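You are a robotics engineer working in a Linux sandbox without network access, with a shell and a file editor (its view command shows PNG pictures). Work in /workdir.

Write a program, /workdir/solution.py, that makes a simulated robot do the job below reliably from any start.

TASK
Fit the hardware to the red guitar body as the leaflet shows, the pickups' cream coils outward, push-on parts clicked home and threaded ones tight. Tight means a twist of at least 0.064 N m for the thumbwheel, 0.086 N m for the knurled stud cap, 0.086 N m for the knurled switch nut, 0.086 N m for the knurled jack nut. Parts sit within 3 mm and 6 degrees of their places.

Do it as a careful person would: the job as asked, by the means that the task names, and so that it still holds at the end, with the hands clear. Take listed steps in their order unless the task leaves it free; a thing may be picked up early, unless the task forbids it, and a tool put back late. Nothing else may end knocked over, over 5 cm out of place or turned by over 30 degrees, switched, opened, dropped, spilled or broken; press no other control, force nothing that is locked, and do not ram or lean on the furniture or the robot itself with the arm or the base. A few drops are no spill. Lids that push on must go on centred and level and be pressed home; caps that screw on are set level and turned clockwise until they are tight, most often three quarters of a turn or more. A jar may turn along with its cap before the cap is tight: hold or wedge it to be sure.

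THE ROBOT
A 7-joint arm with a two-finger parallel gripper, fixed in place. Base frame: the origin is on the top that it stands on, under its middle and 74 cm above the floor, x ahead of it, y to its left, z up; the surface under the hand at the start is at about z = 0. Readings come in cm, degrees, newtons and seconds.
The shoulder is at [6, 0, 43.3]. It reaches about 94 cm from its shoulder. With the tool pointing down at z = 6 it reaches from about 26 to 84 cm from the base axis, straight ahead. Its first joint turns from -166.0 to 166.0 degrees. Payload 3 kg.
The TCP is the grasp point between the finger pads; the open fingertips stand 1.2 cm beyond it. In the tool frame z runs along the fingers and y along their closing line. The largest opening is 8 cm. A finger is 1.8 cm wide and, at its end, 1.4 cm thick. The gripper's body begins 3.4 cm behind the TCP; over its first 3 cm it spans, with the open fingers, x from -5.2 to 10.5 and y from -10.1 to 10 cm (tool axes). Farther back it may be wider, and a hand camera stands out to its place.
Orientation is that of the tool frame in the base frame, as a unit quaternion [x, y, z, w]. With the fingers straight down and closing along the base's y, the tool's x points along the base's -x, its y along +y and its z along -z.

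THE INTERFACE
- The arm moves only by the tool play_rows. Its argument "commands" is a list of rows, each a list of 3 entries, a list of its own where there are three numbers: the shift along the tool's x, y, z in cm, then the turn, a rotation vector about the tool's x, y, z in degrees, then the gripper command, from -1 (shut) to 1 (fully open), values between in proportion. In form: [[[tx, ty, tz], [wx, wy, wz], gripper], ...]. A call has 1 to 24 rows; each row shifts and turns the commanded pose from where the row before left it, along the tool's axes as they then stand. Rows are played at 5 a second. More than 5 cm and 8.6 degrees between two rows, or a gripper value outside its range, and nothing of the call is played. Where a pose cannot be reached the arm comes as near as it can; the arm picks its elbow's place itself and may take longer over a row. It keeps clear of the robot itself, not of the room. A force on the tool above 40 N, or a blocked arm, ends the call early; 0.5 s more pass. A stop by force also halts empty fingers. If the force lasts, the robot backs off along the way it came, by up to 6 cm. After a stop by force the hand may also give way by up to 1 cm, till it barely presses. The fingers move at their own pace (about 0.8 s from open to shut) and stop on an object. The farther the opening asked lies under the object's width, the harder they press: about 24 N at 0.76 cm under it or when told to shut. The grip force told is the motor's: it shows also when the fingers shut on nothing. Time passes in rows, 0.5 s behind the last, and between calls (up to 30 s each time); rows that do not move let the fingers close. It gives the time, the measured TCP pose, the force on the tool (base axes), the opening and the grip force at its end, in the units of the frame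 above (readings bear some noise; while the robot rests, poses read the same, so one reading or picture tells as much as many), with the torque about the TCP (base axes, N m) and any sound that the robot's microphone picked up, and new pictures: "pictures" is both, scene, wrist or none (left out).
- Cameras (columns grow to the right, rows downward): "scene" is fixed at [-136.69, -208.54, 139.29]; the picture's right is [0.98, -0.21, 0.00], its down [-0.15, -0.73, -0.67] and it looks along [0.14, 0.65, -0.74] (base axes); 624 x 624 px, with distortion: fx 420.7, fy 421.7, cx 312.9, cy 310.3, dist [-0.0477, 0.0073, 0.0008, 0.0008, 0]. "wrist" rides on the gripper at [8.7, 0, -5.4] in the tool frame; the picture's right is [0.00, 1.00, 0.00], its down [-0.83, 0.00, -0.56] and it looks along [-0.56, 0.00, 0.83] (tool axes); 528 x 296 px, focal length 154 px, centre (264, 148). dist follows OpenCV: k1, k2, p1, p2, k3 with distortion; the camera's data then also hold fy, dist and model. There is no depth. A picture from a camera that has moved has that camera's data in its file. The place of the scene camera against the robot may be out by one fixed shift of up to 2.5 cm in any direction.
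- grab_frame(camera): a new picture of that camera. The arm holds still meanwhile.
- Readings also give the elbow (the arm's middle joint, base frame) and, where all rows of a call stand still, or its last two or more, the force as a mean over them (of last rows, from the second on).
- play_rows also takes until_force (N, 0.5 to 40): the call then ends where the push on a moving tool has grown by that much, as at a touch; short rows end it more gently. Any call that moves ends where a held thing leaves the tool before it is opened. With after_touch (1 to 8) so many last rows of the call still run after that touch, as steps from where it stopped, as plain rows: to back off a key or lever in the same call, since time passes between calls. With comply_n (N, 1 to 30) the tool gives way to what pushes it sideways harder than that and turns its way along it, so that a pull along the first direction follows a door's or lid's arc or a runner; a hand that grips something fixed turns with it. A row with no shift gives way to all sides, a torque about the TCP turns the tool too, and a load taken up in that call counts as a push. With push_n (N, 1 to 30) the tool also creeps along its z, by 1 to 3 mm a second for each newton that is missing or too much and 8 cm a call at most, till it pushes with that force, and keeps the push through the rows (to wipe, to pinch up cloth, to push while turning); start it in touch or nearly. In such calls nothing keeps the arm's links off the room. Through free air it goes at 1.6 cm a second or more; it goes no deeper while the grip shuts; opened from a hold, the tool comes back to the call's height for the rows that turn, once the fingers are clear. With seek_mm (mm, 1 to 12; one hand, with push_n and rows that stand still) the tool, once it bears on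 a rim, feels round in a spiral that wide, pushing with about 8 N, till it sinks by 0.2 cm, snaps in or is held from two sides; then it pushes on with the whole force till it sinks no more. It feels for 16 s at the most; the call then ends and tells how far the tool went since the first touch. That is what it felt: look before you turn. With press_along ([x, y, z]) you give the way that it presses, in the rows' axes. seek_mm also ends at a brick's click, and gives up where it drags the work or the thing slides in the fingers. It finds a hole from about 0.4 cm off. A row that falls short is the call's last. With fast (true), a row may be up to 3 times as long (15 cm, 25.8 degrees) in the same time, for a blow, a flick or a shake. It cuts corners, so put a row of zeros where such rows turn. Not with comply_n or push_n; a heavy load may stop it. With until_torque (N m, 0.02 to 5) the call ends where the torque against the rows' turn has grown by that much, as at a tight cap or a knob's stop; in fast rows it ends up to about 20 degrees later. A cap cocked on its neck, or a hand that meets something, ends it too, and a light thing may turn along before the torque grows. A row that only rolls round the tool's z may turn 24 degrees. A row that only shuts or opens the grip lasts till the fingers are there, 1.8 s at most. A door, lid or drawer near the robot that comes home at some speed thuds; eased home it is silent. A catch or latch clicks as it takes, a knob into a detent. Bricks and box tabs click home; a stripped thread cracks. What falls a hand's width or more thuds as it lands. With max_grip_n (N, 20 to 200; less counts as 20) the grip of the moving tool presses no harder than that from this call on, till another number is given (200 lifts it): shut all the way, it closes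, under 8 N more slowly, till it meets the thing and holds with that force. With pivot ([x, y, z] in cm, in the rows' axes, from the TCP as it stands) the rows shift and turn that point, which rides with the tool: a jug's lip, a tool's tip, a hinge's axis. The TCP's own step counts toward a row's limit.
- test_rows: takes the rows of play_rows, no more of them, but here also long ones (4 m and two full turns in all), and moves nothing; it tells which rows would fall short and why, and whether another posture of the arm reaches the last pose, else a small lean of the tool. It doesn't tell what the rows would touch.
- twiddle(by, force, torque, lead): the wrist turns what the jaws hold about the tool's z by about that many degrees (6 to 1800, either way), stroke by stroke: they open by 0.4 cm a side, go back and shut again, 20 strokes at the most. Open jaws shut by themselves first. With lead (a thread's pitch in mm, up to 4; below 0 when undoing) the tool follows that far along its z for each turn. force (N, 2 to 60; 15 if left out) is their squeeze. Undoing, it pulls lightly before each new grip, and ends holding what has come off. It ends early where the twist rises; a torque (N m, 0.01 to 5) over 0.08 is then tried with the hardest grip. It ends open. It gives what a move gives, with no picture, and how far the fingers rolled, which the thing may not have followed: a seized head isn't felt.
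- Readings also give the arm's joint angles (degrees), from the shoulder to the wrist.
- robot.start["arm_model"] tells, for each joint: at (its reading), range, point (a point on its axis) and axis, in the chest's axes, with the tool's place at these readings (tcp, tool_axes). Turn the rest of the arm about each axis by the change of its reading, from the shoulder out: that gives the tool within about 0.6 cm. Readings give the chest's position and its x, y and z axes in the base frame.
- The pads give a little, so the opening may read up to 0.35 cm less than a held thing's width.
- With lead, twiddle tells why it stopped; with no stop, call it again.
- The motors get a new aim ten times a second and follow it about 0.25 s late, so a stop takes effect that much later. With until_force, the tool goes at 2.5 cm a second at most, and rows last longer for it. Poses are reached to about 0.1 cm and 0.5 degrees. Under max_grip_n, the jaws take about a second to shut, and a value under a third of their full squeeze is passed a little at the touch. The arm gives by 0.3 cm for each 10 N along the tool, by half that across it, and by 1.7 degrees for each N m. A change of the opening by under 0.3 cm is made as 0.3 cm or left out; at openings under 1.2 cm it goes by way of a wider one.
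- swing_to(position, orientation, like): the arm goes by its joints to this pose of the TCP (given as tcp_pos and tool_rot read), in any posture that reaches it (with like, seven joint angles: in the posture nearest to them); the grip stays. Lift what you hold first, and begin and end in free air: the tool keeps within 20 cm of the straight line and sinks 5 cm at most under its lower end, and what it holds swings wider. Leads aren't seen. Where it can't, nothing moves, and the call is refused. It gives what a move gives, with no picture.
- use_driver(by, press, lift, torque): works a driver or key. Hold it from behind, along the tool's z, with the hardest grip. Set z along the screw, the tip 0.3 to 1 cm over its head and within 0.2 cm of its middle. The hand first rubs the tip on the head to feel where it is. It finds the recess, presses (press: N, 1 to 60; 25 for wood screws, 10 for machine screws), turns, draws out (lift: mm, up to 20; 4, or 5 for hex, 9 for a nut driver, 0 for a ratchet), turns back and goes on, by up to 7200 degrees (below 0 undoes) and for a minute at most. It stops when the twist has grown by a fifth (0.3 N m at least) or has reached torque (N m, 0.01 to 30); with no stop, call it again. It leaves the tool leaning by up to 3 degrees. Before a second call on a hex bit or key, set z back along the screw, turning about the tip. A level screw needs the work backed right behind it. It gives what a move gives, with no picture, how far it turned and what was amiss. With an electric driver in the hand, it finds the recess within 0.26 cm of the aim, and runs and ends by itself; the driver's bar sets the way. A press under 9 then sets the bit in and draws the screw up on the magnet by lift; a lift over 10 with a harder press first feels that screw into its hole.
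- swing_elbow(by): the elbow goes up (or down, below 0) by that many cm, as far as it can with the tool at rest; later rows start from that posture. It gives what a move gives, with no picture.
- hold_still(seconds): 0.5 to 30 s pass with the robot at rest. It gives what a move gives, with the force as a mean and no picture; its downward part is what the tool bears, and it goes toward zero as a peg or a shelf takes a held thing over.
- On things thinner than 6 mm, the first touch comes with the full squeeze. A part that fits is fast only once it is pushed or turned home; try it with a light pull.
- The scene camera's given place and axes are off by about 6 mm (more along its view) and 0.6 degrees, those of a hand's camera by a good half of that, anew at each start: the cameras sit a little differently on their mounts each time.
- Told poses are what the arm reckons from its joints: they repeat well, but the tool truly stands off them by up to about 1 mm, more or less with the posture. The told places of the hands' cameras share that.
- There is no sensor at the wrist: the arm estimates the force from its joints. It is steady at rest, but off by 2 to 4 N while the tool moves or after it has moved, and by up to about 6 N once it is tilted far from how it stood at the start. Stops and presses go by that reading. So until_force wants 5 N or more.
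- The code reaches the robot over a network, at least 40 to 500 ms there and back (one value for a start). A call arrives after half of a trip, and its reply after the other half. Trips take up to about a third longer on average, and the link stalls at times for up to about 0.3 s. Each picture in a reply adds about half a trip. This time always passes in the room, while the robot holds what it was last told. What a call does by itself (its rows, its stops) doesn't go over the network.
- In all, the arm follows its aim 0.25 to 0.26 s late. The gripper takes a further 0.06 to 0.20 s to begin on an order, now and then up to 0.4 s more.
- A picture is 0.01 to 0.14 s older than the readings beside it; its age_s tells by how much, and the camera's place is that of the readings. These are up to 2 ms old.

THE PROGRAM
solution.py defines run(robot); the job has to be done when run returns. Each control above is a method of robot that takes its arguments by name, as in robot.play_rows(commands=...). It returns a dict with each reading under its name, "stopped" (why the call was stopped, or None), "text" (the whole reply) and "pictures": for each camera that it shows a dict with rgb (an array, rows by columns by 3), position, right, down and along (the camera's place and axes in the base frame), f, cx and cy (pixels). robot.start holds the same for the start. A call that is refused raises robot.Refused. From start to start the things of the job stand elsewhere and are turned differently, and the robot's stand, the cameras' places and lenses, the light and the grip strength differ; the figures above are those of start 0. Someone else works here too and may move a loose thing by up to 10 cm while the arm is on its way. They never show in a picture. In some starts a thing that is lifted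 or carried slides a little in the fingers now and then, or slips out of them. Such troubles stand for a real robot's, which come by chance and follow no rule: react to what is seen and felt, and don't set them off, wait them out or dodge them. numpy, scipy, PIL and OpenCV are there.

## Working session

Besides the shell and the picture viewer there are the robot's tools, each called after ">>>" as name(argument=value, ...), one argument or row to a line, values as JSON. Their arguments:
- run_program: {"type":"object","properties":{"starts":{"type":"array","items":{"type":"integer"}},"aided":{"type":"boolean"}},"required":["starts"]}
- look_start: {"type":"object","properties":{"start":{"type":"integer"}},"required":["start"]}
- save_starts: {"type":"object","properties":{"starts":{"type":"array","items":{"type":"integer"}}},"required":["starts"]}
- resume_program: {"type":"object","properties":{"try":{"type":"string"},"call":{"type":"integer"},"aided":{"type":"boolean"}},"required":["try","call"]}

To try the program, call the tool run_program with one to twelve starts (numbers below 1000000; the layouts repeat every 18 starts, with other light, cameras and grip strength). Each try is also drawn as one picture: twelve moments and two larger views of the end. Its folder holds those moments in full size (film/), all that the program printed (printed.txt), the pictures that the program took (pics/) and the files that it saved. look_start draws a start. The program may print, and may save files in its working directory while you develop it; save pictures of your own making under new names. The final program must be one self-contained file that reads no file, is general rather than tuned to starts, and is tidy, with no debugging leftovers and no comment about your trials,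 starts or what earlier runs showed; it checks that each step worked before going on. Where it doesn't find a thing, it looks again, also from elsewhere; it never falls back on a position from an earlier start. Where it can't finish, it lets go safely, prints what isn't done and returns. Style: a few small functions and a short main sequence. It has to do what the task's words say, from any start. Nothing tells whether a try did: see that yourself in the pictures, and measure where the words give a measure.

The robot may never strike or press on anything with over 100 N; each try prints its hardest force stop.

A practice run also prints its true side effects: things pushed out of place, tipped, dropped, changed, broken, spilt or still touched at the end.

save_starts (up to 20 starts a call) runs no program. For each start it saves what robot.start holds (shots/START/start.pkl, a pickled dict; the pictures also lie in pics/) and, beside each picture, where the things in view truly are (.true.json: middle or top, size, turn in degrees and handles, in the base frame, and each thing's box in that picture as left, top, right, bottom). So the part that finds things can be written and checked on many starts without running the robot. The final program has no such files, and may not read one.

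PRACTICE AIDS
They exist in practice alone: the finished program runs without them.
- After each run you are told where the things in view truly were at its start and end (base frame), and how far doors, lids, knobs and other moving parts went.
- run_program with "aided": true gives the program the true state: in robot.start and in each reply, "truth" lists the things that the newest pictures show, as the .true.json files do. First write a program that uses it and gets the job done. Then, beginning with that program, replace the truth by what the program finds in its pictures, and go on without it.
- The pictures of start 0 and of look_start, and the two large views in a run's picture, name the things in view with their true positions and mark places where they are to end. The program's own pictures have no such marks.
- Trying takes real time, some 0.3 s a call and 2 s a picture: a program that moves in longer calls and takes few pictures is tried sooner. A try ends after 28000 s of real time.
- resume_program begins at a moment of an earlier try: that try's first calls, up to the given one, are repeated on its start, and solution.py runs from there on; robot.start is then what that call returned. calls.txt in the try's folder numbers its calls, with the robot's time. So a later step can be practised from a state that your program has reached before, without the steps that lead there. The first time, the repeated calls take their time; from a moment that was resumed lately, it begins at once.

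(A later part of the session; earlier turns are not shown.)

```bash
cd /workdir/dev; sed -n 152,208p src/p2_models.py; sed -n 1,16p src/p3_vision.py; cat src/p4_scene.py
```

```text
                rack=peg(.7), rest=.52, turns=6, torque=.086, twist_at=1.38)
CONTROL_PLATE = Kind("control plate", [Block(0, 0, 7.9, 1.7, 1.7, 0, .2, CHROME)]
                     + [hole(.48, .2, x) for x in (-6, -2, 2, 6)], 180,
                     [way for x in (0, -4, 4, -6, 6) for way in grips(3.4, -.2, x, cost=abs(x) / 4)
                      + grips(3.4, .03, x, cost=3 + abs(x) / 4)], rack=rails(4, 0, .45, .95), drop=.8)
CREAM_KNOB, BLACK_KNOB = (
    Kind(name, [disc(1.2, 0, 1.2, colour), disc(1.1, 1.2, 1.4, colour), disc(.7, 1.4, 1.4, BRASS)], 15,
         grips(2.4, .7) + grips(2.4, .45, pitches=LEANS[1:]), drop=.2, rest=.1, click=14,
         presses=grips(0, 1.4, pitches=LEANS))
    for name, colour in (("cream knob", CREAM), ("black knob", BLACK)))
TIP_AT_REST, TIP_HULL = lying([(0, .37), (1.28, .51), (1.68, .3)], 5)
TIP = Kind("switch tip", [Block(0, 0, .85, .48, .4, 0, .95, ORANGE)], 360,
           [Grip(at(.3, 0, .52) @ pointing_down(-50) @ at(.6, 0, -.9), 1.0, 0)],
           rest=.3, click=20, presses=grips(0, 1.68, pitches=LEANS), upend=inv(TIP_AT_REST), hull=TIP_HULL)

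PICKUP_ON_SIDE = Kind(PICKUP.name, [Block(.1, 0, .95, 3.1, .1, 0, 3.72, BLACK), Block(-1, 0, .15, 3.45, .05, 0, 3.8, GLINT)],
                      360, turning(6.9, 1.9), righted=PICKUP)
PICKUP_UPSIDE_DOWN = Kind(PICKUP.name, [Block(0, 0, 1.9, 3.45, .1, 0, 2.3, CHROME)], 180, turning(6.9, 1.15), righted=PICKUP_ON_SIDE)
TUMBLES = {ways[0].name: ways for ways in (*map(round_tumbles, (CAP, CREAM_KNOB, BLACK_KNOB)), *map(bar_tumbles, (TAILPIECE, BRIDGE)),
                                           (PICKUP, PICKUP_ON_SIDE, PICKUP_UPSIDE_DOWN))}
OTHER_COLOUR = {CREAM_KNOB: BLACK_KNOB, BLACK_KNOB: CREAM_KNOB}

POSTS, STUDS = [(-5.91, 3.7), (-5.91, -3.7)], [(-10.51, 4.1), (-10.51, -4.1)]
SWITCH, JACK, CAVITIES = (15.08, 9.99), (-16.7, 6.6), (-1.53, 8.69)
CONTROLS = at(-8.72, -10.84, BODY_TOP, 8)
SHAFTS = [tuple(apply(CONTROLS, (x, 0, 0))[:2]) for x in (-6, -2, 2, 6)]
OUTLINE = [
    (19.0, 2.9), (17.9, 3.7), (16.9, 5.5), (17.73, 7.35), (20.48, 8.96), (21.52, 10.95), (20.16, 12.55), (16.25, 13.64),
    (11.04, 12.58), (6.38, 11.06), (1.75, 11.78), (-3.2, 14.66), (-9.1, 16.24), (-14.51, 15.21), (-18.44, 11.92),
    (-20.73, 6.88), (-21.41, .07), (-20.44, -6.79), (-18.15, -11.87), (-14.37, -15.13), (-9.42, -16.26), (-3.53, -14.91),
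    (.65, -12.15), (4.86, -10.69), (9.48, -11.71), (13.57, -12.65), (17.19, -11.63), (18.18, -10.36), (17.62, -8.67),
    (15.69, -7.67), (14.41, -6.09), (15.28, -4.18), (17.7, -3.68), (19.1, -2.9)]
BODY = Kind("guitar body", [Slab(OUTLINE, 0, BODY_TOP, RED)]
            + [Block(x, 0, 2, 3.55, .3, 2.9, BODY_TOP, None) for x in CAVITIES]
            + [Block(16.3, 0, 4, 2.75, .4, 2.7, BODY_TOP, None)])
FITTINGS = Kind("fittings of the body", [disc(.45, BODY_TOP, 6.2, CHROME, *xy) for xy in POSTS + STUDS]
                + [disc(.45, BODY_TOP, 5.4, BRASS, *xy) for xy in SHAFTS]
                + [disc(.6, BODY_TOP, 6.35, CHROME, *SWITCH), disc(.5, BODY_TOP, 5.05, CHROME, *JACK)]
                + [disc(.8, 1.4, 2.8, CHROME, *xy) for xy in ((-22, 0), (22.1, 10.8))])
BOARD = Kind("parts board", [Block(0, 0, 8, 8.5, .05, 0, BOARD_TOP, LIGHT)], 180)
LEAFLET_FOOT = Kind("leaflet", [Block(0, 0, 21, 7, .1, 0, 0, LIGHT)], 180)
LEAFLET = Kind("leaflet", [Block(0, 8.8 + z * .29, 22.5, 11.2 - z * .29, .1, z - 2, z, LIGHT) for z in range(2, 30, 2)],
               hull=np.array([(x, z * .577, z) for x in (-21, 21) for z in (0, 26.4)]))
STAND = Kind("robot stand", [disc(11, 0, 7, BLACK), Block(-2.42, 4.3, 17.08, 17.4, .1, 7, 10, BLACK),
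                             Block(6, 0, 10.4, 9.6, 9.6, 10, 30, BLACK)])

SEARCH_ORDER = ([CONTROL_PLATE], [RING], [PICKUP], [TAILPIECE, BRIDGE], [DISC], [JACK_PLATE],
                [CREAM_KNOB, BLACK_KNOB, WHEEL, SWITCH_NUT, TIP, CAP, JACK_NUT])
STEPS = (  # what the leaflet shows: each part with its seat in the frame of the body
    [(WHEEL, at(*xy, 4.7)) for xy in POSTS] + [(TAILPIECE, at(STUDS[0][0], 0, 4.6, 90))]
    + [(CAP, at(*xy, 5.4)) for xy in STUDS] + [(BRIDGE, at(POSTS[0][0], 0, 5.1, 90))]
    + [(PICKUP, at(CAVITIES[0], 0, 2.9, 180)), (PICKUP, at(CAVITIES[1], 0, 2.9))]
    + [(RING, at(x, 0, BODY_TOP)) for x in CAVITIES]
    + [(DISC, at(*SWITCH, BODY_TOP)), (SWITCH_NUT, at(*SWITCH, 4.4)), (TIP, at(*SWITCH, 5.45))]
    + [(JACK_PLATE, at(*JACK, BODY_TOP)), (JACK_NUT, at(*JACK, 4.4)), (CONTROL_PLATE, CONTROLS)]
    + [(kind, at(*xy, 4.6)) for kind, xy in zip((CREAM_KNOB, BLACK_KNOB) * 2, SHAFTS)])


# ---------------------------------------------------------------- seeing

class View:
    """A picture of the hand's camera. `mount` corrects the place and the axes that the camera is told to have."""

    def __init__(self, picture, tool, opening):
        self.rgb, self.tool = picture["rgb"].astype(np.float32), tool
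        self.focal, self.centre = picture["f"], np.array([picture["cx"], picture["cy"]]) - 0.5
        self.told = at(*picture["position"])
        self.told[:3, :3] = Rotation.from_matrix(np.c_[picture["right"], picture["down"], picture["along"]]).as_matrix()
        self.mount, self.shares = np.zeros(6), None
        self.free = np.zeros(self.rgb.shape[:2], np.float32)
        self.free[2:int(0.89 * len(self.free)), 2:-2] = 1
        for side, (near, far) in product((-1, 1), (((1.15, 1.6), (-.9, 1.9)), ((-.9, 1.9), (-3.4, 4.2)))):
            self.hide(apply(tool, [(x, side * (opening / 2 + y), z) for x in (-1.15, 1.15) for z, thick in (near, far)

# ---------------------------------------------------------------- what lies where

FIELD = (-45, -90), (95, 90)  # corners of the rectangle that the arm can look at


def distance(things, points, steep=1.0):
    """Distance of each point from the nearest of the things, up to 4 cm; heights count `steep` times."""
    nearest, low, high = np.full(len(points), 4.0), points.min(0) - 4, points.max(0) + 4
    for thing in things:
        origin, reach = thing.pose[:3, 3], (thing.kind.radius, thing.kind.radius, thing.kind.height + 2)
        if (origin + reach < low).any() or (origin - reach > high).any():
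            continue
        local = apply(inv(thing.pose), points)
        for block in thing.kind.solids:
            rise = np.maximum(block.bottom - local[:, 2], local[:, 2] - block.top) * steep
            close = rise < nearest
            if close.any():
                xy, z = local[close, :2], local[close, 2]
                hollows = [np.minimum(-pit.outside(xy), (z - pit.bottom) * steep) for pit in thing.kind.pits]
                nearest[close] = np.minimum(nearest[close], np.max([block.outside(xy), rise[close], *hollows], axis=0))
    return nearest


def beside(thing, xy):
    """Distance of places from a thing's outline, seen from above."""
    local = apply(inv(thing.pose), raised(xy, 0))[..., :2]
    return np.min([block.outside(local) for block in thing.kind.solids], axis=0)


def corners(thing):
    return apply(thing.pose, thing.kind.points)


def alike(first, second):
    """Whether two sightings of a part agree."""
    change, period = inv(first.pose) @ second.pose, first.kind.period
    return first.kind is second.kind and norm(change[:3, 3]) < .15 and (period == 15 or abs(wrap(heading(change[:2, 0]), period)) < 5)


def is_level(pose):
    return pose[2, 2] > np.cos(np.radians(4))


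def at_rest(kind, pose):
    """A measured pose without its small errors of tilt and height. A part that has fallen over is set level by the fingers."""
    if not (kind.righted or is_level(pose)):
        return pose
    middle = pose @ at(z=kind.height / 2)
    height = max(0, middle[2, 3] - kind.height / 2)
    surface = min(SURFACES, key=lambda surface: abs(surface - height))
    return at(z=surface if abs(surface - height) < .25 else height) @ flat(middle)


def fit_aslant(views, kind, level):
    """Improve on the fit of a level part, where the views show that it lies on top of something or leans on it."""
    poses = [at(z=z) @ level.pose for z in (-1, 0, 1)]
    if kind.radius > 4:
        poses += [at(z=2.5) @ flat(level.pose) @ turn(axis, tilt) for axis in (X, Y) for tilt in (-25, 25)]
    aslant = best_fit(views, kind, poses, freedom=ASLANT, reach=8)
    dbg("aslant", round(aslant.support, 2), aslant.pose[:3, 3], aslant.pose[:3, 2], off(kind, aslant.pose))
    return aslant if aslant.support > level.support + (0 if is_level(aslant.pose) else .1) else level


def miscoloured(views, kind, pose):
    return kind in OTHER_COLOUR and likeness(views, OTHER_COLOUR[kind], pose) > likeness(views, kind, pose)


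def share_out(kinds, hits):
    """One thing for each of the kinds, each at a place of its own, from (score, thing) matches."""
    places = []
    for score, thing in sorted(hits, key=lambda hit: -hit[0]):
        rivals = next((place for first, place in places if beside(first, thing.pose[:2, 3]) < .4), None)
        if rivals is None:
            places.append((thing, rivals := {}))
        rivals.setdefault(thing.kind.name, (score, thing))
    scores = np.array([[place.get(kind.name, [0])[0] for _, place in places] for kind in kinds]).reshape(len(kinds), len(places))
    return [places[j][1][kinds[i].name][1] for i, j in zip(*linear_sum_assignment(-scores)) if scores[i, j] > .45]


class Scene:
    """The places of the table, the body, the leaflet, the boards and the parts."""

    def __init__(self):
        self.table = self.body = self.leaflet = None
        self.boards, self.loose, self.racks, self.steps_done = [], [], [], []
        self.dead_ends = []  # poses of the hand at which it failed to take a part
        self.upset = set()  # names of the parts that may have fallen, and may thus lie any way up and on top of anything
        self.decoys = []  # sightings that a close look did not bear out

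    def named(self, kind):
        """The loose parts of a kind, the highest first."""
        return sorted((thing for thing in self.loose if thing.kind.name == kind.name), key=lambda thing: -thing.pose[2, 3])

    def attitudes(self, kind):
        return TUMBLES.get(kind.name, [kind]) if kind.name in self.upset else [kind]

    def fitted(self):
        return [Thing(kind, self.body.pose @ seat @ kind.upend) for kind, seat in self.steps_done]

    def obstacles(self, but=None):
        fixed = [Thing(STAND, at()), self.body, self.body and Thing(FITTINGS, self.body.pose), self.leaflet]
        return [thing for thing in fixed + self.boards + self.racks + self.loose + self.fitted() if thing not in (None, but)]

    def shade(self, view):
        """Leave out of a view what the leaflet hides."""
        if self.leaflet:
            view.hide(corners(self.leaflet))
        return view

    def find_furniture(self, views):
        xy = lattice(*(np.arange(a, b, .5) for a, b in zip(*FIELD)))
        (bare,), _ = blend(views, raised(xy, 0), [TABLE])
        _, patches = cv2.connectedComponents(cv2.erode(np.uint8(bare > .7), np.ones((5, 5))))
        near = patches[(norm(xy, axis=-1) < 45) & (patches > 0)]
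        middle, (long, wide), yaw = cv2.minAreaRect(np.float32(xy[np.isin(patches, np.flatnonzero(np.bincount(near) > 200))]))
        self.table = self.table or Thing(Kind("table", [Block(0, 0, long / 2 + 1, wide / 2 + 1, 0, -9, 0, TABLE)]), at(*middle, 0, yaw))
        hits = search(views, BODY, *FIELD, 0, lambda xy: beside(self.table, xy) < -7)
        if not hits or hits[0][0] < .4:
            raise Trouble("the guitar body is not in sight")
        self.body = Thing(BODY, fit(views, BODY, hits[0][1], mount_freedom=MOUNT_PLAY).pose)

        def inland(xy):
            return (beside(self.table, xy) < -7) & (beside(self.body, xy) > 7)

        for score, pose in search(views, LEAFLET_FOOT, *FIELD, 0, inland)[:1]:
            away = (pose[:2, 3] - self.body.pose[:2, 3]) @ pose[:2, 1] > 0
            feet = [pose @ at(yaw=0 if away else 180) @ at(x, -7) for x in range(-10, 11, 2)]
            self.leaflet = Thing(LEAFLET, best_fit(views, LEAFLET, feet, reach=10).pose)
        for view in views:
            self.shade(view)
        self.boards = []
        for score, pose in search(views, BOARD, *FIELD, 0, inland):
            if score > .3 and all(beside(board, pose[:2, 3]) > 5 for board in self.boards):
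                self.boards.append(Thing(BOARD, best_fit(views, BOARD, (pose, pose @ at(yaw=90))).pose))

    def matches(self, views, kind, low, high, others):
        """Matches of a part within a rectangle, on the table, the boards and the body, but clear of `others`."""
        upset, solids = kind.name in self.upset, [self.body, *self.boards, *self.fitted()]
        supports = [(self.table, 0), *product(self.boards, (BOARD_TOP, PEG_TOP) if kind.rack else [BOARD_TOP]),
                    *product([self.body], BODY_LEVELS if upset else [BODY_TOP])]
        taken = ([thing for thing in self.fitted() if thing.kind.name == kind.name or not upset] + others
                 + [Thing(FITTINGS, self.body.pose)] * int(kind.radius < 3) + [self.leaflet] * bool(self.leaflet))
        hits = []
        for support, height in supports:
            def allowed(xy):
                if support is self.body:  # a long part may lean on it
                    borne = distance(solids, raised(xy, height)) < (3.5 if upset and kind.radius > 4 else .45)
                else:
                    borne = beside(support, xy) < (0 if height else -3)
                return (borne & (distance(solids, raised(xy, height + .45)) > 0)
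                        & (beside(Thing(STAND, at()), xy) > -2) & (distance(taken, raised(xy, 1), 0) > .4))

            outline, rim = corners(support)[:, :2], kind.radius + 2
            bounds = np.maximum(outline.min(0) - rim, low), np.minimum(outline.max(0) + rim, high)
            hits += search(views, kind, *bounds, height, allowed)
        return sorted(hits, key=lambda hit: -hit[0])

    def credit(self, views, kind, pose):
        """What speaks for a match besides its colours."""
        letdowns = sum(decoy.kind.name == kind.name and norm((decoy.pose - pose)[:2, 3]) < 1.5 for decoy in self.decoys)
        return edge_support(views, kind, pose) + .15 * (pose[2, 3] == PEG_TOP) - .25 * letdowns

    def find_parts(self, views, wanted):
        """Find the wanted parts: the large ones first, then the small ones, sharing their matches out between them."""
        self.loose = []
        for group in SEARCH_ORDER:
            kinds = [kind for kind in wanted if kind in group]
            self.loose += share_out(kinds, [
                (self.credit(views, kind, pose) + score, Thing(kind, pose))
                for upright in dict.fromkeys(kinds) for kind in self.attitudes(upright)
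                for score, pose in self.matches(views, kind, *FIELD, self.loose)[:12]])
        dbg(*[f"\nfound {t.kind.name} {attitude(t.kind)} {t.pose[:3, 3]} {likeness(views, t.kind, t.pose):.2f} {where(t.kind, t.pose)}" for t in self.loose])

    def find_again(self, views, thing):
        """Find a part in close views, at or near the place where it was; tell whether it was found."""
        place, reach, all_round = thing.pose[:3, 3], thing.kind.radius + 11, len(views) > 2
        bounds, others = (place[:2] - reach, place[:2] + reach), [other for other in self.loose if other is not thing]

        def merit(kind, result):
            return result.support + likeness(views, kind, result.pose) + .3 * (norm((result.pose[:3, 3] - place) * (1, 1, 3)) < 1)

        fits = [(kind, fit(views, kind, pose)) for kind in (self.attitudes(thing.kind) if all_round else [thing.kind])
                for _, pose in [(0, thing.pose)] + self.matches(views, kind, *bounds, others)[:3]]
        kind, result = max(fits, key=lambda entry: merit(*entry) + entry[1].support)
        dbg("again", kind.name, len(views), round(merit(kind, result), 2), "support", round(result.support, 2), "moved", result.pose[:3, 3] - place, attitude(kind), off(kind, result.pose))
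        if all_round:
            result = fit_aslant(views, kind, result)
        if merit(kind, result) < .72 or result.support < .22 or miscoloured(views, kind, result.pose):
            return False
        pose = at_rest(kind, result.pose)
        if kind.hull is not None:  # its two ends look much alike
            ends = [fit_silhouette(views, kind.hull, end) if kind is TIP else (1, end) for end in pose @ spins(180)]
            _, pose = min(ends, key=lambda end: end[0] * (1 - .05 * end[1][:3, 0] @ thing.pose[:3, 0]))
            dbg("ends", [(round(c), round(heading(p[:2, 0]))) for c, p in ends], round(heading(thing.pose[:2, 0])), off(kind, pose))
        thing.kind, thing.pose = kind, pose
        return True

    def follow_body(self, view, seat):
        """Correct the body's pose, as it matters at one seat, from a close view; tell whether the body was there."""
        for thing in self.fitted():
            view.hide(corners(thing))
        frame, play = self.body.pose @ seat, (.5, .5, .1, .15, .15, 2)
        result = fit([view], BODY, self.body.pose, play, frame=frame)
        if result.support < .35:
            nearby = [frame @ at(x, y, 0, yaw) @ inv(frame) @ self.body.pose
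                      for x, y, yaw in product((-1, 0, 1), (-1, 0, 1), range(-15, 16, 5))]
            result = fit([view], BODY, best_fit([view], BODY, nearby, frame=frame).pose, play, frame=frame)
        pose = at(*(result.pose @ seat)[:2, 3], 0, heading(result.pose[:2, 0])) @ at(*-seat[:2, 3])
        dbg("body", (pose @ seat - self.body.pose @ seat)[:2, 3], (inv(self.body.pose) @ result.pose @ seat - seat)[2, 3].round(2), rotation_vector(inv(self.body.pose) @ result.pose), "support", round(result.support, 2))
        if result.support > .3:
            self.body.pose = pose
        return result.support > .3
```

```bash
cd /workdir/dev; cat src/p5_arm.py src/p6_planner.py
```

```text
# ---------------------------------------------------------------- the arm

SHOULDER = np.array([6, 0, 43.3])
UPPER_ARM, FOREARM, WRIST = at(8.25, 0, 31.6), at(-8.25, 0, 38.4), at(-8.8, 0, 20.7)
JOINT_RANGES = np.array([(-164, 164), (-99, 99), (-164, 164), (6, 174), (-164, 164), (-33, 179), (-209, 119)])
ROLL = np.eye(7)[6]
CAMERA = np.array([8.7, 0, -5.4])  # in the tool frame
LIGHT_GRIP, FIRM_GRIP, FULL_GRIP = 20, 34, 200


def links(joints):
    """Poses of the elbow, the wrist and the tool at these joint angles."""
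    q = np.transpose(joints)
    elbow = at(*SHOULDER) @ turn(Z, q[0]) @ turn(Y, q[1]) @ turn(Z, q[2]) @ UPPER_ARM
    wrist = elbow @ turn(Y, q[3]) @ FOREARM @ turn(Z, q[4]) @ turn(Y, q[5])
    return elbow, wrist, wrist @ WRIST @ turn(Z, q[6])


def from_axis(points):
    """Distance from the axis of the robot's column."""
    return norm(points[..., :2] - SHOULDER[:2], axis=-1)


@np.errstate(invalid="ignore")
def postures(tool):
    """Joint angles that put the tool at this pose, and how much each posture strains the arm."""
    q7, wrist_side, shoulder_side = lattice(np.arange(-204., 116, 2), (1, -1), (1, -1)).reshape(-1, 3).T
    wrist = tool @ turn(Z, -q7) @ inv(WRIST)
    shoulder = inv(wrist)[:, :3] @ (*SHOULDER, 1)
    upper, fore = UPPER_ARM[:3, 3], FOREARM[:3, 3]
    bend = np.arccos(((shoulder ** 2).sum(1) - upper @ upper - fore @ fore) / (2 * norm(upper) * norm(fore)))
    q4 = np.degrees(bend) + heading(upper[[2, 0]]) - heading(fore[[2, 0]])
    back = -turn(Y, -q4)[:, :3, :3] @ upper - fore
    q5 = wrap(90 + wrist_side * (np.degrees(np.arcsin(-shoulder[:, 1] / back[:, 0])) - 90))
    q6 = wrap(heading((back[:, 2], back[:, 0] * np.cos(np.radians(q5)))) - heading(shoulder.T[[2, 0]]) - 73) + 73
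    axes = (wrist @ turn(Y, -q6) @ turn(Z, -q5) @ turn(Y, -q4)).T * shoulder_side
    q2 = shoulder_side * np.degrees(np.arccos(axes[2, 2] * shoulder_side))
    joints = np.c_[heading(axes[2]), q2, heading((-axes[0, 2], axes[1, 2])), q4, q5, q6, q7]
    play = np.minimum(joints - JOINT_RANGES[:, 0], JOINT_RANGES[:, 1] - joints)
    room = from_axis(wrist[:, :3, 3])
    good = (play.min(1) > 2) & (room > 12.5) & (q2 > -30) & (np.abs(joints[:, 2]) < 100)
    joints, play, room = joints[good], play[good], room[good]
    return joints, ((15 / (play + 1)).sum(1) + np.abs(joints) @ (0, 0, .008, 0, .003, 0, 0) + .3 * np.maximum(18 - room, 0)
                    + .05 * np.maximum(55 - links(joints)[0][:, 2, 3], 0))


def nearest_posture(tool, like):
    """The posture for this pose that the arm would come to from `like` on a short straight move, if there is one."""
    joints, strain = postures(tool)
    change = np.abs(joints - like)
    cost = np.where(change.max(1) < 60, norm(change, axis=1) / 10 + strain, np.inf)
    return joints[cost.argmin()] if cost.min(initial=np.inf) < np.inf else None


class Arm:
    """The robot's controls, in terms of poses. `load` is the part in the fingers, with its pose in the tool frame."""

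    def __init__(self, robot):
        self.robot, self.load, self.aim, self.clicks = robot, None, 8.0, 0
        self.call("hold_still", seconds=.5)

    def call(self, control, **arguments):
        try:
            reply = getattr(self.robot, control)(**arguments)
        except self.robot.Refused as refusal:
            raise Refusal(f"the robot refused a move ({refusal})")
        self.pose = motion([*reply["tcp_pos"], *Rotation.from_quat(reply["tool_rot"]).as_rotvec(degrees=True)])
        self.joints, self.opening = np.array(reply["joint angles"]), reply["width"]
        self.stopped, self.text = reply["stopped"], reply["text"]
        self.clicks += "snap" in self.text or "click" in self.text
        if self.load and (self.opening < .4 or "left the tool" in self.text):
            name, self.load = self.load.kind.name, None
            raise Trouble(f"the {name} slipped out of the fingers")
        return reply

    def view(self):
        self.call("hold_still", seconds=.5)
        return View(self.robot.grab_frame(camera="wrist")["pictures"]["wrist"], self.pose, self.opening)

    def points(self):
        """Points on the hand and on what it holds, in the tool frame."""
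        return np.vstack([PALM, fingers(self.opening)] + ([corners(self.load)] if self.load else []))

    def rows(self, poses):
        return [[step[:3, 3].tolist(), rotation_vector(step).tolist(), self.aim / 4 - 1]
                for step in inv(poses[:-1]) @ poses[1:]]

    def feel(self, goal, force=6, step=.15):
        """Move straight to a pose, but stop at a touch."""
        step = max(step, norm(goal[:3, 3] - self.pose[:3, 3]) / 23)
        self.call("play_rows", commands=self.rows(between(self.pose, goal, step)), until_force=force)

    def move(self, goal, step=4.0):
        """Move straight to a pose through free air."""
        rows = self.rows(between(self.pose, goal, step))
        for first in range(0, len(rows), 24):
            self.call("play_rows", commands=rows[first:first + 24])
            if self.stopped:
                raise Trouble(f"the arm was stopped ({self.stopped})")
        if norm(goal[:3, 3] - self.pose[:3, 3]) > 1:
            raise Refusal("the arm fell short of its aim")

    def follow(self, poses):
        """Move by way of these poses, leaving out those that the hand is at."""
        for pose in poses:
            if np.abs((pose - self.pose) * (10, 10, 10, 1)).max() > .3:
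                self.move(pose)

    def settle(self, goal):
        """Move to a pose, and make good what the arm misses it by."""
        for _ in range(3):
            if np.abs((goal - self.pose) * (6, 6, 6, 1)).max() > .04:
                self.move(goal, 1)

    def reach(self, goal):
        """Move straight to a pose close to things, none of which should be touched."""
        for _ in range(2):
            self.feel(goal, 8, .4)
            if norm(goal[:3, 3] - self.pose[:3, 3]) < (.15 if self.stopped else .35):
                return
        raise Trouble("something is in the way of the fingers")

    def drag(self, poses):
        """Take something heavy along these poses, as far as it will go."""
        self.call("play_rows", commands=self.rows(poses)[:24])

    def rise(self, height):
        self.move(at(z=height) @ self.pose, 1.5)

    def swing_to(self, pose, joints):
        self.call("swing_to", position=pose[:3, 3].tolist(), like=joints.tolist(),
                  orientation=Rotation.from_matrix(pose[:3, :3]).as_quat().tolist())
        if self.stopped:
            raise Trouble(f"the arm was stopped ({self.stopped})")

    def swing(self, joints, halvings=4):
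        """Go to a posture by the joints, in legs short enough to keep to the planned sweep, and for the robot to take."""
        for leg in np.linspace(self.joints, joints, 2 + int(np.abs(joints - self.joints)[:6].max() / 70))[1:]:
            try:
                self.swing_to(links(leg)[2], leg)
            except Refusal:
                if not halvings:
                    raise
                for half in ((self.joints + leg) / 2, leg):
                    self.swing(half, halvings - 1)

    def stand(self, rows=3, **options):
        self.call("play_rows", commands=self.rows(np.array([self.pose] * (rows + 1))), **options)

    def open(self, width):
        self.load = None
        if width != self.aim:
            self.aim = min(width, 8.0)
            self.stand(max_grip_n=FULL_GRIP)

    def pinch(self, width, doubt, force=FULL_GRIP):
        """Shut the fingers on something that should be this wide; the pads give a little."""
        self.aim = 0.0
        self.stand(3 if force == FULL_GRIP else 6, max_grip_n=force)
        if abs(self.opening + .08 - width) > doubt:
            raise Trouble(f"the fingers closed on {self.opening:.1f} cm instead of {width:.1f} cm")

    def stroke(self, pose, joints, sweep, width, force):
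        """Grip a part at this pose, turn it clockwise and let go. The last joint does it alone, so the hand stays on its axis."""
        opening = self.aim
        self.swing_to(pose, joints)
        self.pinch(width, .3, force)
        self.swing_to(pose @ turn(Z, sweep), joints + ROLL * sweep)
        self.open(opening)

    def twist(self, pose, joints, sweep, torque):
        """Turn a part clockwise from this pose; tell whether its twist rose to the torque."""
        self.swing_to(pose, joints)
        self.call("twiddle", by=sweep, force=60, torque=torque, lead=.01)
        return "torque asked for" in self.text

    def press(self, force, rows=3, **options):
        """Push straight down."""
        self.stand(rows, push_n=force, press_along=(-self.pose[2, :3]).tolist(), **options)


# ---------------------------------------------------------------- planning

Way = namedtuple("Way", "cost contact hover joints opening")  # the hand comes from `hover` straight to `contact`
FINGER = ((1.2, .9, 1.35), (.6, .9, 1.35), (0, .95, 1.35), (-.5, 1, 1.75), (-1.5, 1.1, 2.35), (-2.4, 1.1, 2.75))
PALM = np.vstack([points.reshape(-1, 3) for points in (
    lattice((-1.8, 0, 1.8), np.linspace(-10.1, 10.1, 21), (-3.4,)),
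    lattice((-2.1, 2.1), np.linspace(-10.1, 10.1, 17), np.linspace(-4.3, -9, 5)),
    lattice((-5.3, -3.7), (-2, 0, 2), (-4.4, -6, -8, -10)),
    lattice((3.3, 4.6, 5.9, 7.2, 8.5, 9.7), (-2, 0, 2), (-4.7,)),
    lattice((10.9,), (-2, 0, 2), (-6.5, -8.2, -10)),
    turn(Z, np.arange(0, 360, 30))[:, None, :3, :3] @ np.array([(4.5, 0, z) for z in (-11, -15, -20, -25)])[..., None])])
HOVER = 7.3  # a part whose foot is this high clears everything on the body


def fingers(opening):
    """Points on the fingers, in the tool frame."""
    return np.array([(half * x, side * (opening / 2 + thick * y), z) for z, half, thick in FINGER for side in (-1, 1)
                     for x in (-1, -.5, 0, .5, 1) for y in (0, .33, .67, 1)])


def gap(scene, poses, points, but=None, steep=1.0):
    """The least distance from anything in the room that these points of the tool have at these poses."""
    cloud = np.vstack([apply(pose, points) for pose in poses])
    far = cloud[from_axis(cloud) > 55, :2]
    walls = -beside(scene.table, far).max() if scene.table and len(far) else 4
    return min(distance(scene.obstacles(but), cloud, steep).min(), cloud[:, 2].min() * steep, walls)


def way_to(scene, contact, width, but=None, rise=3.0, sweep=0, slanted=False, plays=(1.1, .7, .4)):
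    """The way for the hand to come to a pose with its fingers around `width`, and to roll on by `sweep` there."""
    if contact[2, 2] > -.6 or gap(scene, [contact], PALM, but, 3) < .15:
        return None
    joints, strain = postures(contact)
    strain[joints[:, 6] + sweep > JOINT_RANGES[6, 1] - 3] = np.inf
    if strain.min(initial=np.inf) == np.inf:
        return None
    for lift in ((0, 0, rise), contact[:3, 2] * rise / contact[2, 2])[:1 + slanted]:
        hover = at(*lift) @ contact
        poses = [*between(contact, hover, 1), *contact @ turn(Z, np.arange(0, sweep + 1, 10))]
        room = gap(scene, poses, PALM, but, 3)
        if room < .15 or nearest_posture(hover, joints[strain.argmin()]) is None:
            continue
        for play in plays:
            slack = gap(scene, poses, fingers(width + play), but, 6)
            if slack > (.1 if play < 1 else .17) and width + play <= 8:
                failed = sum(np.abs((contact - pose) * (4, 4, 4, 1)).max() < 1 for pose in scene.dead_ends)
                cost = strain.min() + .25 / min(slack, .6) + .7 / min(room, 2) + 1.5 * (play == .4) + 4 * failed
                return Way(cost, contact, hover, joints[strain.argmin()], width + play)
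    return None


def best(ways):
    return min(filter(None, ways), key=lambda way: way.cost, default=None)


def way_to_take(scene, thing, grip, period):
    """The way to close the fingers on a part with this grip, at any of the turns that leave the part the same."""
    ways = []
    for contact in thing.pose @ spins(period) @ grip.pose @ at(y=grip.aside):
        way = way_to(scene, contact, grip.width + 2 * abs(grip.aside), thing, slanted=thing.pose[2, 3] != PEG_TOP)
        if way and (not grip.aside or gap(scene, [contact], fingers(grip.width + abs(grip.aside)), thing, 6) > .05):
            ways.append(way)
    return best(ways)


def way_to_place(scene, kind, seat, grip):
    """The way to bring a part to its seat, or as near over it as the hand can come."""
    part = next(iter(scene.named(kind)), None)
    for drop in np.arange(0, kind.drop + .01, .1):
        foot = at(z=kind.rest + drop) @ scene.body.pose @ seat
        way = best(way_to(scene, foot @ spin @ kind.upend @ grip.pose, grip.width, part, HOVER - foot[2, 3])
                   for spin in spins(15 if kind is TIP else kind.period))
        if way:
            return way._replace(cost=way.cost + 4 * drop)
    return None


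def way_to_turn(scene, kind, seat):
    """The way to a threaded part on its seat, and how far the hand can roll there in one stroke."""
    contacts = scene.body.pose @ seat @ at(z=kind.twist_at) @ spins(15) @ pointing_down()
    for sweep in (270, 180, 120, 60):
        if way := best(way_to(scene, contact, 2 * kind.radius, sweep=sweep, plays=(.85,)) for contact in contacts):
            return way, sweep
    raise Trouble(f"the hand has no room to turn the {kind.name}")


def way_to_press(scene, kind, seat):
    """The way to set the fingertips on a part on its seat."""
    ways = [(grip.cost, way_to(scene, scene.body.pose @ seat @ spin @ grip.pose, grip.width, plays=(0,)))
            for grip in kind.presses for spin in spins(180 if grip.width else 30)]
    if way := best(way._replace(cost=way.cost + cost) for cost, way in ways if way):
        return way
    raise Trouble(f"the hand has no room to press the {kind.name}")


def way_to_put_down(scene, thing, grip, next_grip):
    """The way to a free place on the table near a thing, where `next_grip` can take it up again."""
    xy = lattice(np.arange(-20., 80, 3), np.arange(-70., 70, 3)).reshape(-1, 2)
    room = np.min([beside(other, xy) - other.kind.height / 3 for other in scene.obstacles(thing)]
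                  + [-beside(scene.table, xy) - 5], axis=0)
    merit = np.minimum(room - thing.kind.radius, 6) * 8 - norm(xy - thing.pose[:2, 3], axis=1) - np.abs(from_axis(xy) - 42)
    lowest = apply(grip.pose, fingers(grip.width))[:, 2].min()
    for place in xy[np.argsort(-merit)[:12]]:
        ways = []
        for pose in at(*place) @ spins(30):
            down = way_to(scene, at(z=max(0, .05 - lowest)) @ pose @ grip.pose, grip.width, thing)
            up = way_to(scene, at(z=.6) @ pose @ next_grip.pose, next_grip.width, thing)
            ways += [down._replace(cost=down.cost + up.cost)] if down and up else []
        if ways:
            return best(ways)
    return None


Plan = namedtuple("Plan", "cost thing grip take place final")  # one that isn't final only moves the part to a better place


def plan_step(scene, things, seat):
    """Choose one of the parts, and a grip on it that serves both where it lies and at its seat."""
    if things[0].pose[2, 3] > PEG_TOP:  # one that lies on the body might be in the way of the other
        things = things[:1]
    if fallen := [thing for thing in things if thing.kind.righted]:
        return plan_righting(scene, fallen[0])
    kind, plan, placing = things[0].kind, Plan(np.inf, *[None] * 5), []
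    for grip in sorted(kind.grips, key=lambda grip: grip.cost):
        place = grip.cost + 4.5 < plan.cost and way_to_place(scene, kind, seat, grip)
        for thing in things if place else ():
            placing.append((grip.cost + place.cost, grip))
            take = way_to_take(scene, thing, grip, kind.period)
            if take and grip.cost + take.cost + place.cost < plan.cost:
                plan = Plan(grip.cost + take.cost + place.cost, thing, grip, take, place, True)
    if not placing:
        raise Trouble(f"the hand has no room at the seat of the {kind.name}")
    return plan if plan.final else plan_detour(scene, things, min(placing, key=lambda entry: entry[0])[1])


def plan_righting(scene, thing):
    """Plan to give a part that has fallen over a quarter turn. A bar is stood aslant on its far end, and slides out."""
    kind = thing.kind
    for grip in kind.grips:
        end = np.sign(round(grip.pose[1, 3]))
        tilt = turn(X, 55 * end) @ turn(Y, -90 if end else -80)
        points = apply(tilt, kind.points)
        tilt = at(*-points.mean(0)[:2], .2 - points[:, 2].min()) @ tilt
        take = way_to_take(scene, thing, grip, kind.period)
        if place := take and way_to_put_down(scene, thing, grip._replace(pose=tilt @ grip.pose), kind.righted.grips[0]):
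            if end:
                place = place._replace(hover=place.contact @ inv(grip.pose) @ at(y=7.5 * end) @ grip.pose, opening=grip.width + .5)
            return Plan(take.cost, thing, grip, take, place, False)
    return plan_detour(scene, [thing], kind.grips[0])


def plan_detour(scene, things, next_grip):
    """Plan to move one of the parts to a place where `next_grip` can take it."""
    plan = Plan(np.inf, *[None] * 5)
    for grip, thing in product(rough_grips(things[0].kind), things):
        take = grip.cost + 3 < plan.cost and way_to_take(scene, thing, grip, 360)
        if take and grip.cost + take.cost < plan.cost:
            plan = Plan(grip.cost + take.cost, thing, grip, take, None, False)
    place = plan.take and way_to_put_down(scene, plan.thing, plan.grip, next_grip)
    if not place:
        raise Cramped(f"the {things[0].kind.name} is out of reach")
    return plan._replace(place=place)


def place_for_body(scene, cramped):
    """The body's pose after a small turn and shift, if the hand needs that over the controls or at the cramped parts."""
    stand, rim = Thing(STAND, at()), raised(BODY.blocks[0].rim()[::2], 0)
    others = scene.boards + scene.loose + [stand] + ([Thing(LEAFLET_FOOT, scene.leaflet.pose @ at(y=7))] if scene.leaflet else [])
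    hands = [apply(CONTROLS @ at(x, 0, 1.7) @ spin @ pointing_down(), PALM) for x in (-6, 6) for spin in spins(180)]

    def room(body):
        return max(distance([stand], apply(body, hand), 9).min() for hand in hands)

    def merit(move):
        pose = scene.body.pose @ at(move[0], move[1], 0, move[2])
        free = min(distance(others, apply(each, rim), 9).min() for each in between(scene.body.pose, pose, 9)[1:])
        reach = from_axis(apply(pose, raised(np.array(SHAFTS), 0))).min()
        apart = sum(min(beside(Thing(BODY, pose), thing.pose[:2, 3]), 15) for thing in cramped)
        return min(room(pose), 1) * 3 + min(free - 1, 0) * 20 + min(reach, 16) + 2 * apart - norm(move / (1, 1, 8)) / 4

    if room(scene.body.pose) > .15 and not cramped:
        return scene.body.pose
    moves = lattice(np.arange(-3, 3.1, 1), np.arange(-3.5, 3.6, .5), np.arange(-26, 27, 2)).reshape(-1, 3)
    x, y, yaw = max((move for move in moves if norm(move[:2]) < 3.8 and room(scene.body.pose @ at(*move[:2], 0, move[2])) > .3),
                    key=merit, default=(0, 0, 0))
    return scene.body.pose @ at(x, y, 0, yaw)


def vantage(scene, way):
    """Pose and posture a little back from a way's contact, from where the camera sees that place past the fingers."""
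    for pose in (way.contact @ at(z=-6.5), at(z=3) @ way.hover):
        joints = nearest_posture(pose, way.joints)
        if joints is not None and gap(scene, [pose], np.vstack([PALM, fingers(way.opening)])) > .8:
            return pose, joints
    return way.hover, way.joints


def side_views(scene, thing):
    """Poses from which the camera sees a thing from several sides, each as close as there is room for."""
    place, points = thing.pose[:3, 3], np.vstack([PALM, fingers(8)])
    outward = unit(np.r_[place[:2] - SHOULDER[:2], 0])
    for side in heading(outward) + np.arange(0, 360, 72):
        poses = (at(*place + outward * out, side) @ pointing_down(pitch) @ at(z=-back)
                 for back, out in ((7, 0), (10, 5), (13, 0), (16, 10), (16, -10)) for pitch in (0, -25))
        yield from islice((pose for pose in poses if gap(scene, [pose], points) > 1.5 and (postures(pose)[1] < 5).any()), 1)


def viewpoint(azimuth, radius, height, pitch):
    """The tool's pose that puts the camera at this place around the robot's column."""
    return at(*SHOULDER[:2], 0, azimuth) @ at(radius, 0, height) @ pointing_down(pitch) @ at(*-CAMERA)


def close_viewpoints(scene, shift):
    """Poses for closer views of the boards and of the far parts of the table, as far as there is room for them."""
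    spots = [(azimuth - shift, 58) for azimuth in range(90, -110, -25) if beside(scene.table, viewpoint(azimuth - shift, 58, 0, 0)[:2, 3]) < -10]
    spots += [(heading(board.pose[:2, 3] - SHOULDER[:2]) + shift / 3, min(from_axis(board.pose[:3, 3]), 64)) for board in scene.boards]
    for azimuth, radius in sorted(spots, reverse=True):
        poses = (viewpoint(azimuth, radius - back, height, -22) for back, height in ((0, 25), (7, 25), (5, 31)))
        yield from islice((pose for pose in poses if len(postures(pose)[0]) and gap(scene, [pose], PALM) > 3), 1)


def exits(scene, pose, joints, height, points):
    """Short ways from a pose up to this height and away from what stands near: length, poses, and the posture at the end."""
    outward = unit(np.r_[pose[:2, 3] - SHOULDER[:2], 0])
    up = at(z=max(height - apply(pose, points)[:, 2].min(), 0))
    allowed = min(gap(scene, [pose], points, steep=3) - .1, .5)
    for pull in np.unique(np.clip(34 - from_axis(pose[:3, 3]), -np.array([0, 5, 10, 25]), (0, 5, 10, 25))):
        out = at(*outward * pull)
        for corner in (up @ pose, out @ pose):
            way = [pose, corner, up @ out @ pose]
            if gap(scene, way[-1:], points) > 1.2 and gap(scene, [*between(*way[:2], 1), *between(*way[1:], 1)], points, steep=3) > allowed:
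                stops = [joints if norm(stop - pose) < .4 else nearest_posture(stop, joints) for stop in way[1:]]
                if all(stop is not None for stop in stops):
                    yield abs(pull), way, stops[-1]
                    break


def swings(scene, start, goal, points):
    """Postures by which the arm swings from one posture to another clear of everything, if need be in a high arc."""
    for lift in (0, 10, 20):
        via = (start + goal) / 2 - (0, lift, 0, lift, 0, 0, 0)
        count = 2 + int(np.abs(via - start).max() / 4)
        _, wrists, tools = links(np.vstack([np.linspace(start, via, count), np.linspace(via, goal, count)]))
        if gap(scene, tools, points) > 1.2 and from_axis(wrists[:, :3, 3]).min() > 12.3:
            return [via, goal] if lift else [goal]
    return []


def route(scene, start, joints, goal, goal_joints, points):
    """Poses to pass before swinging, the posture that the swings end in, and poses to pass after them."""
    for height in (8.5, 11, 15, 22, 30):
        pairs = product(exits(scene, start, joints, height, points), exits(scene, goal, goal_joints, height, points))
        for (_, leave, first), (_, arrive, last) in sorted(pairs, key=lambda pair: pair[0][0] + pair[1][0]):
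            if swings(scene, first, last, points):
                return leave[1:], last, arrive[1::-1]
    raise Trouble("the arm has no clear way")
```

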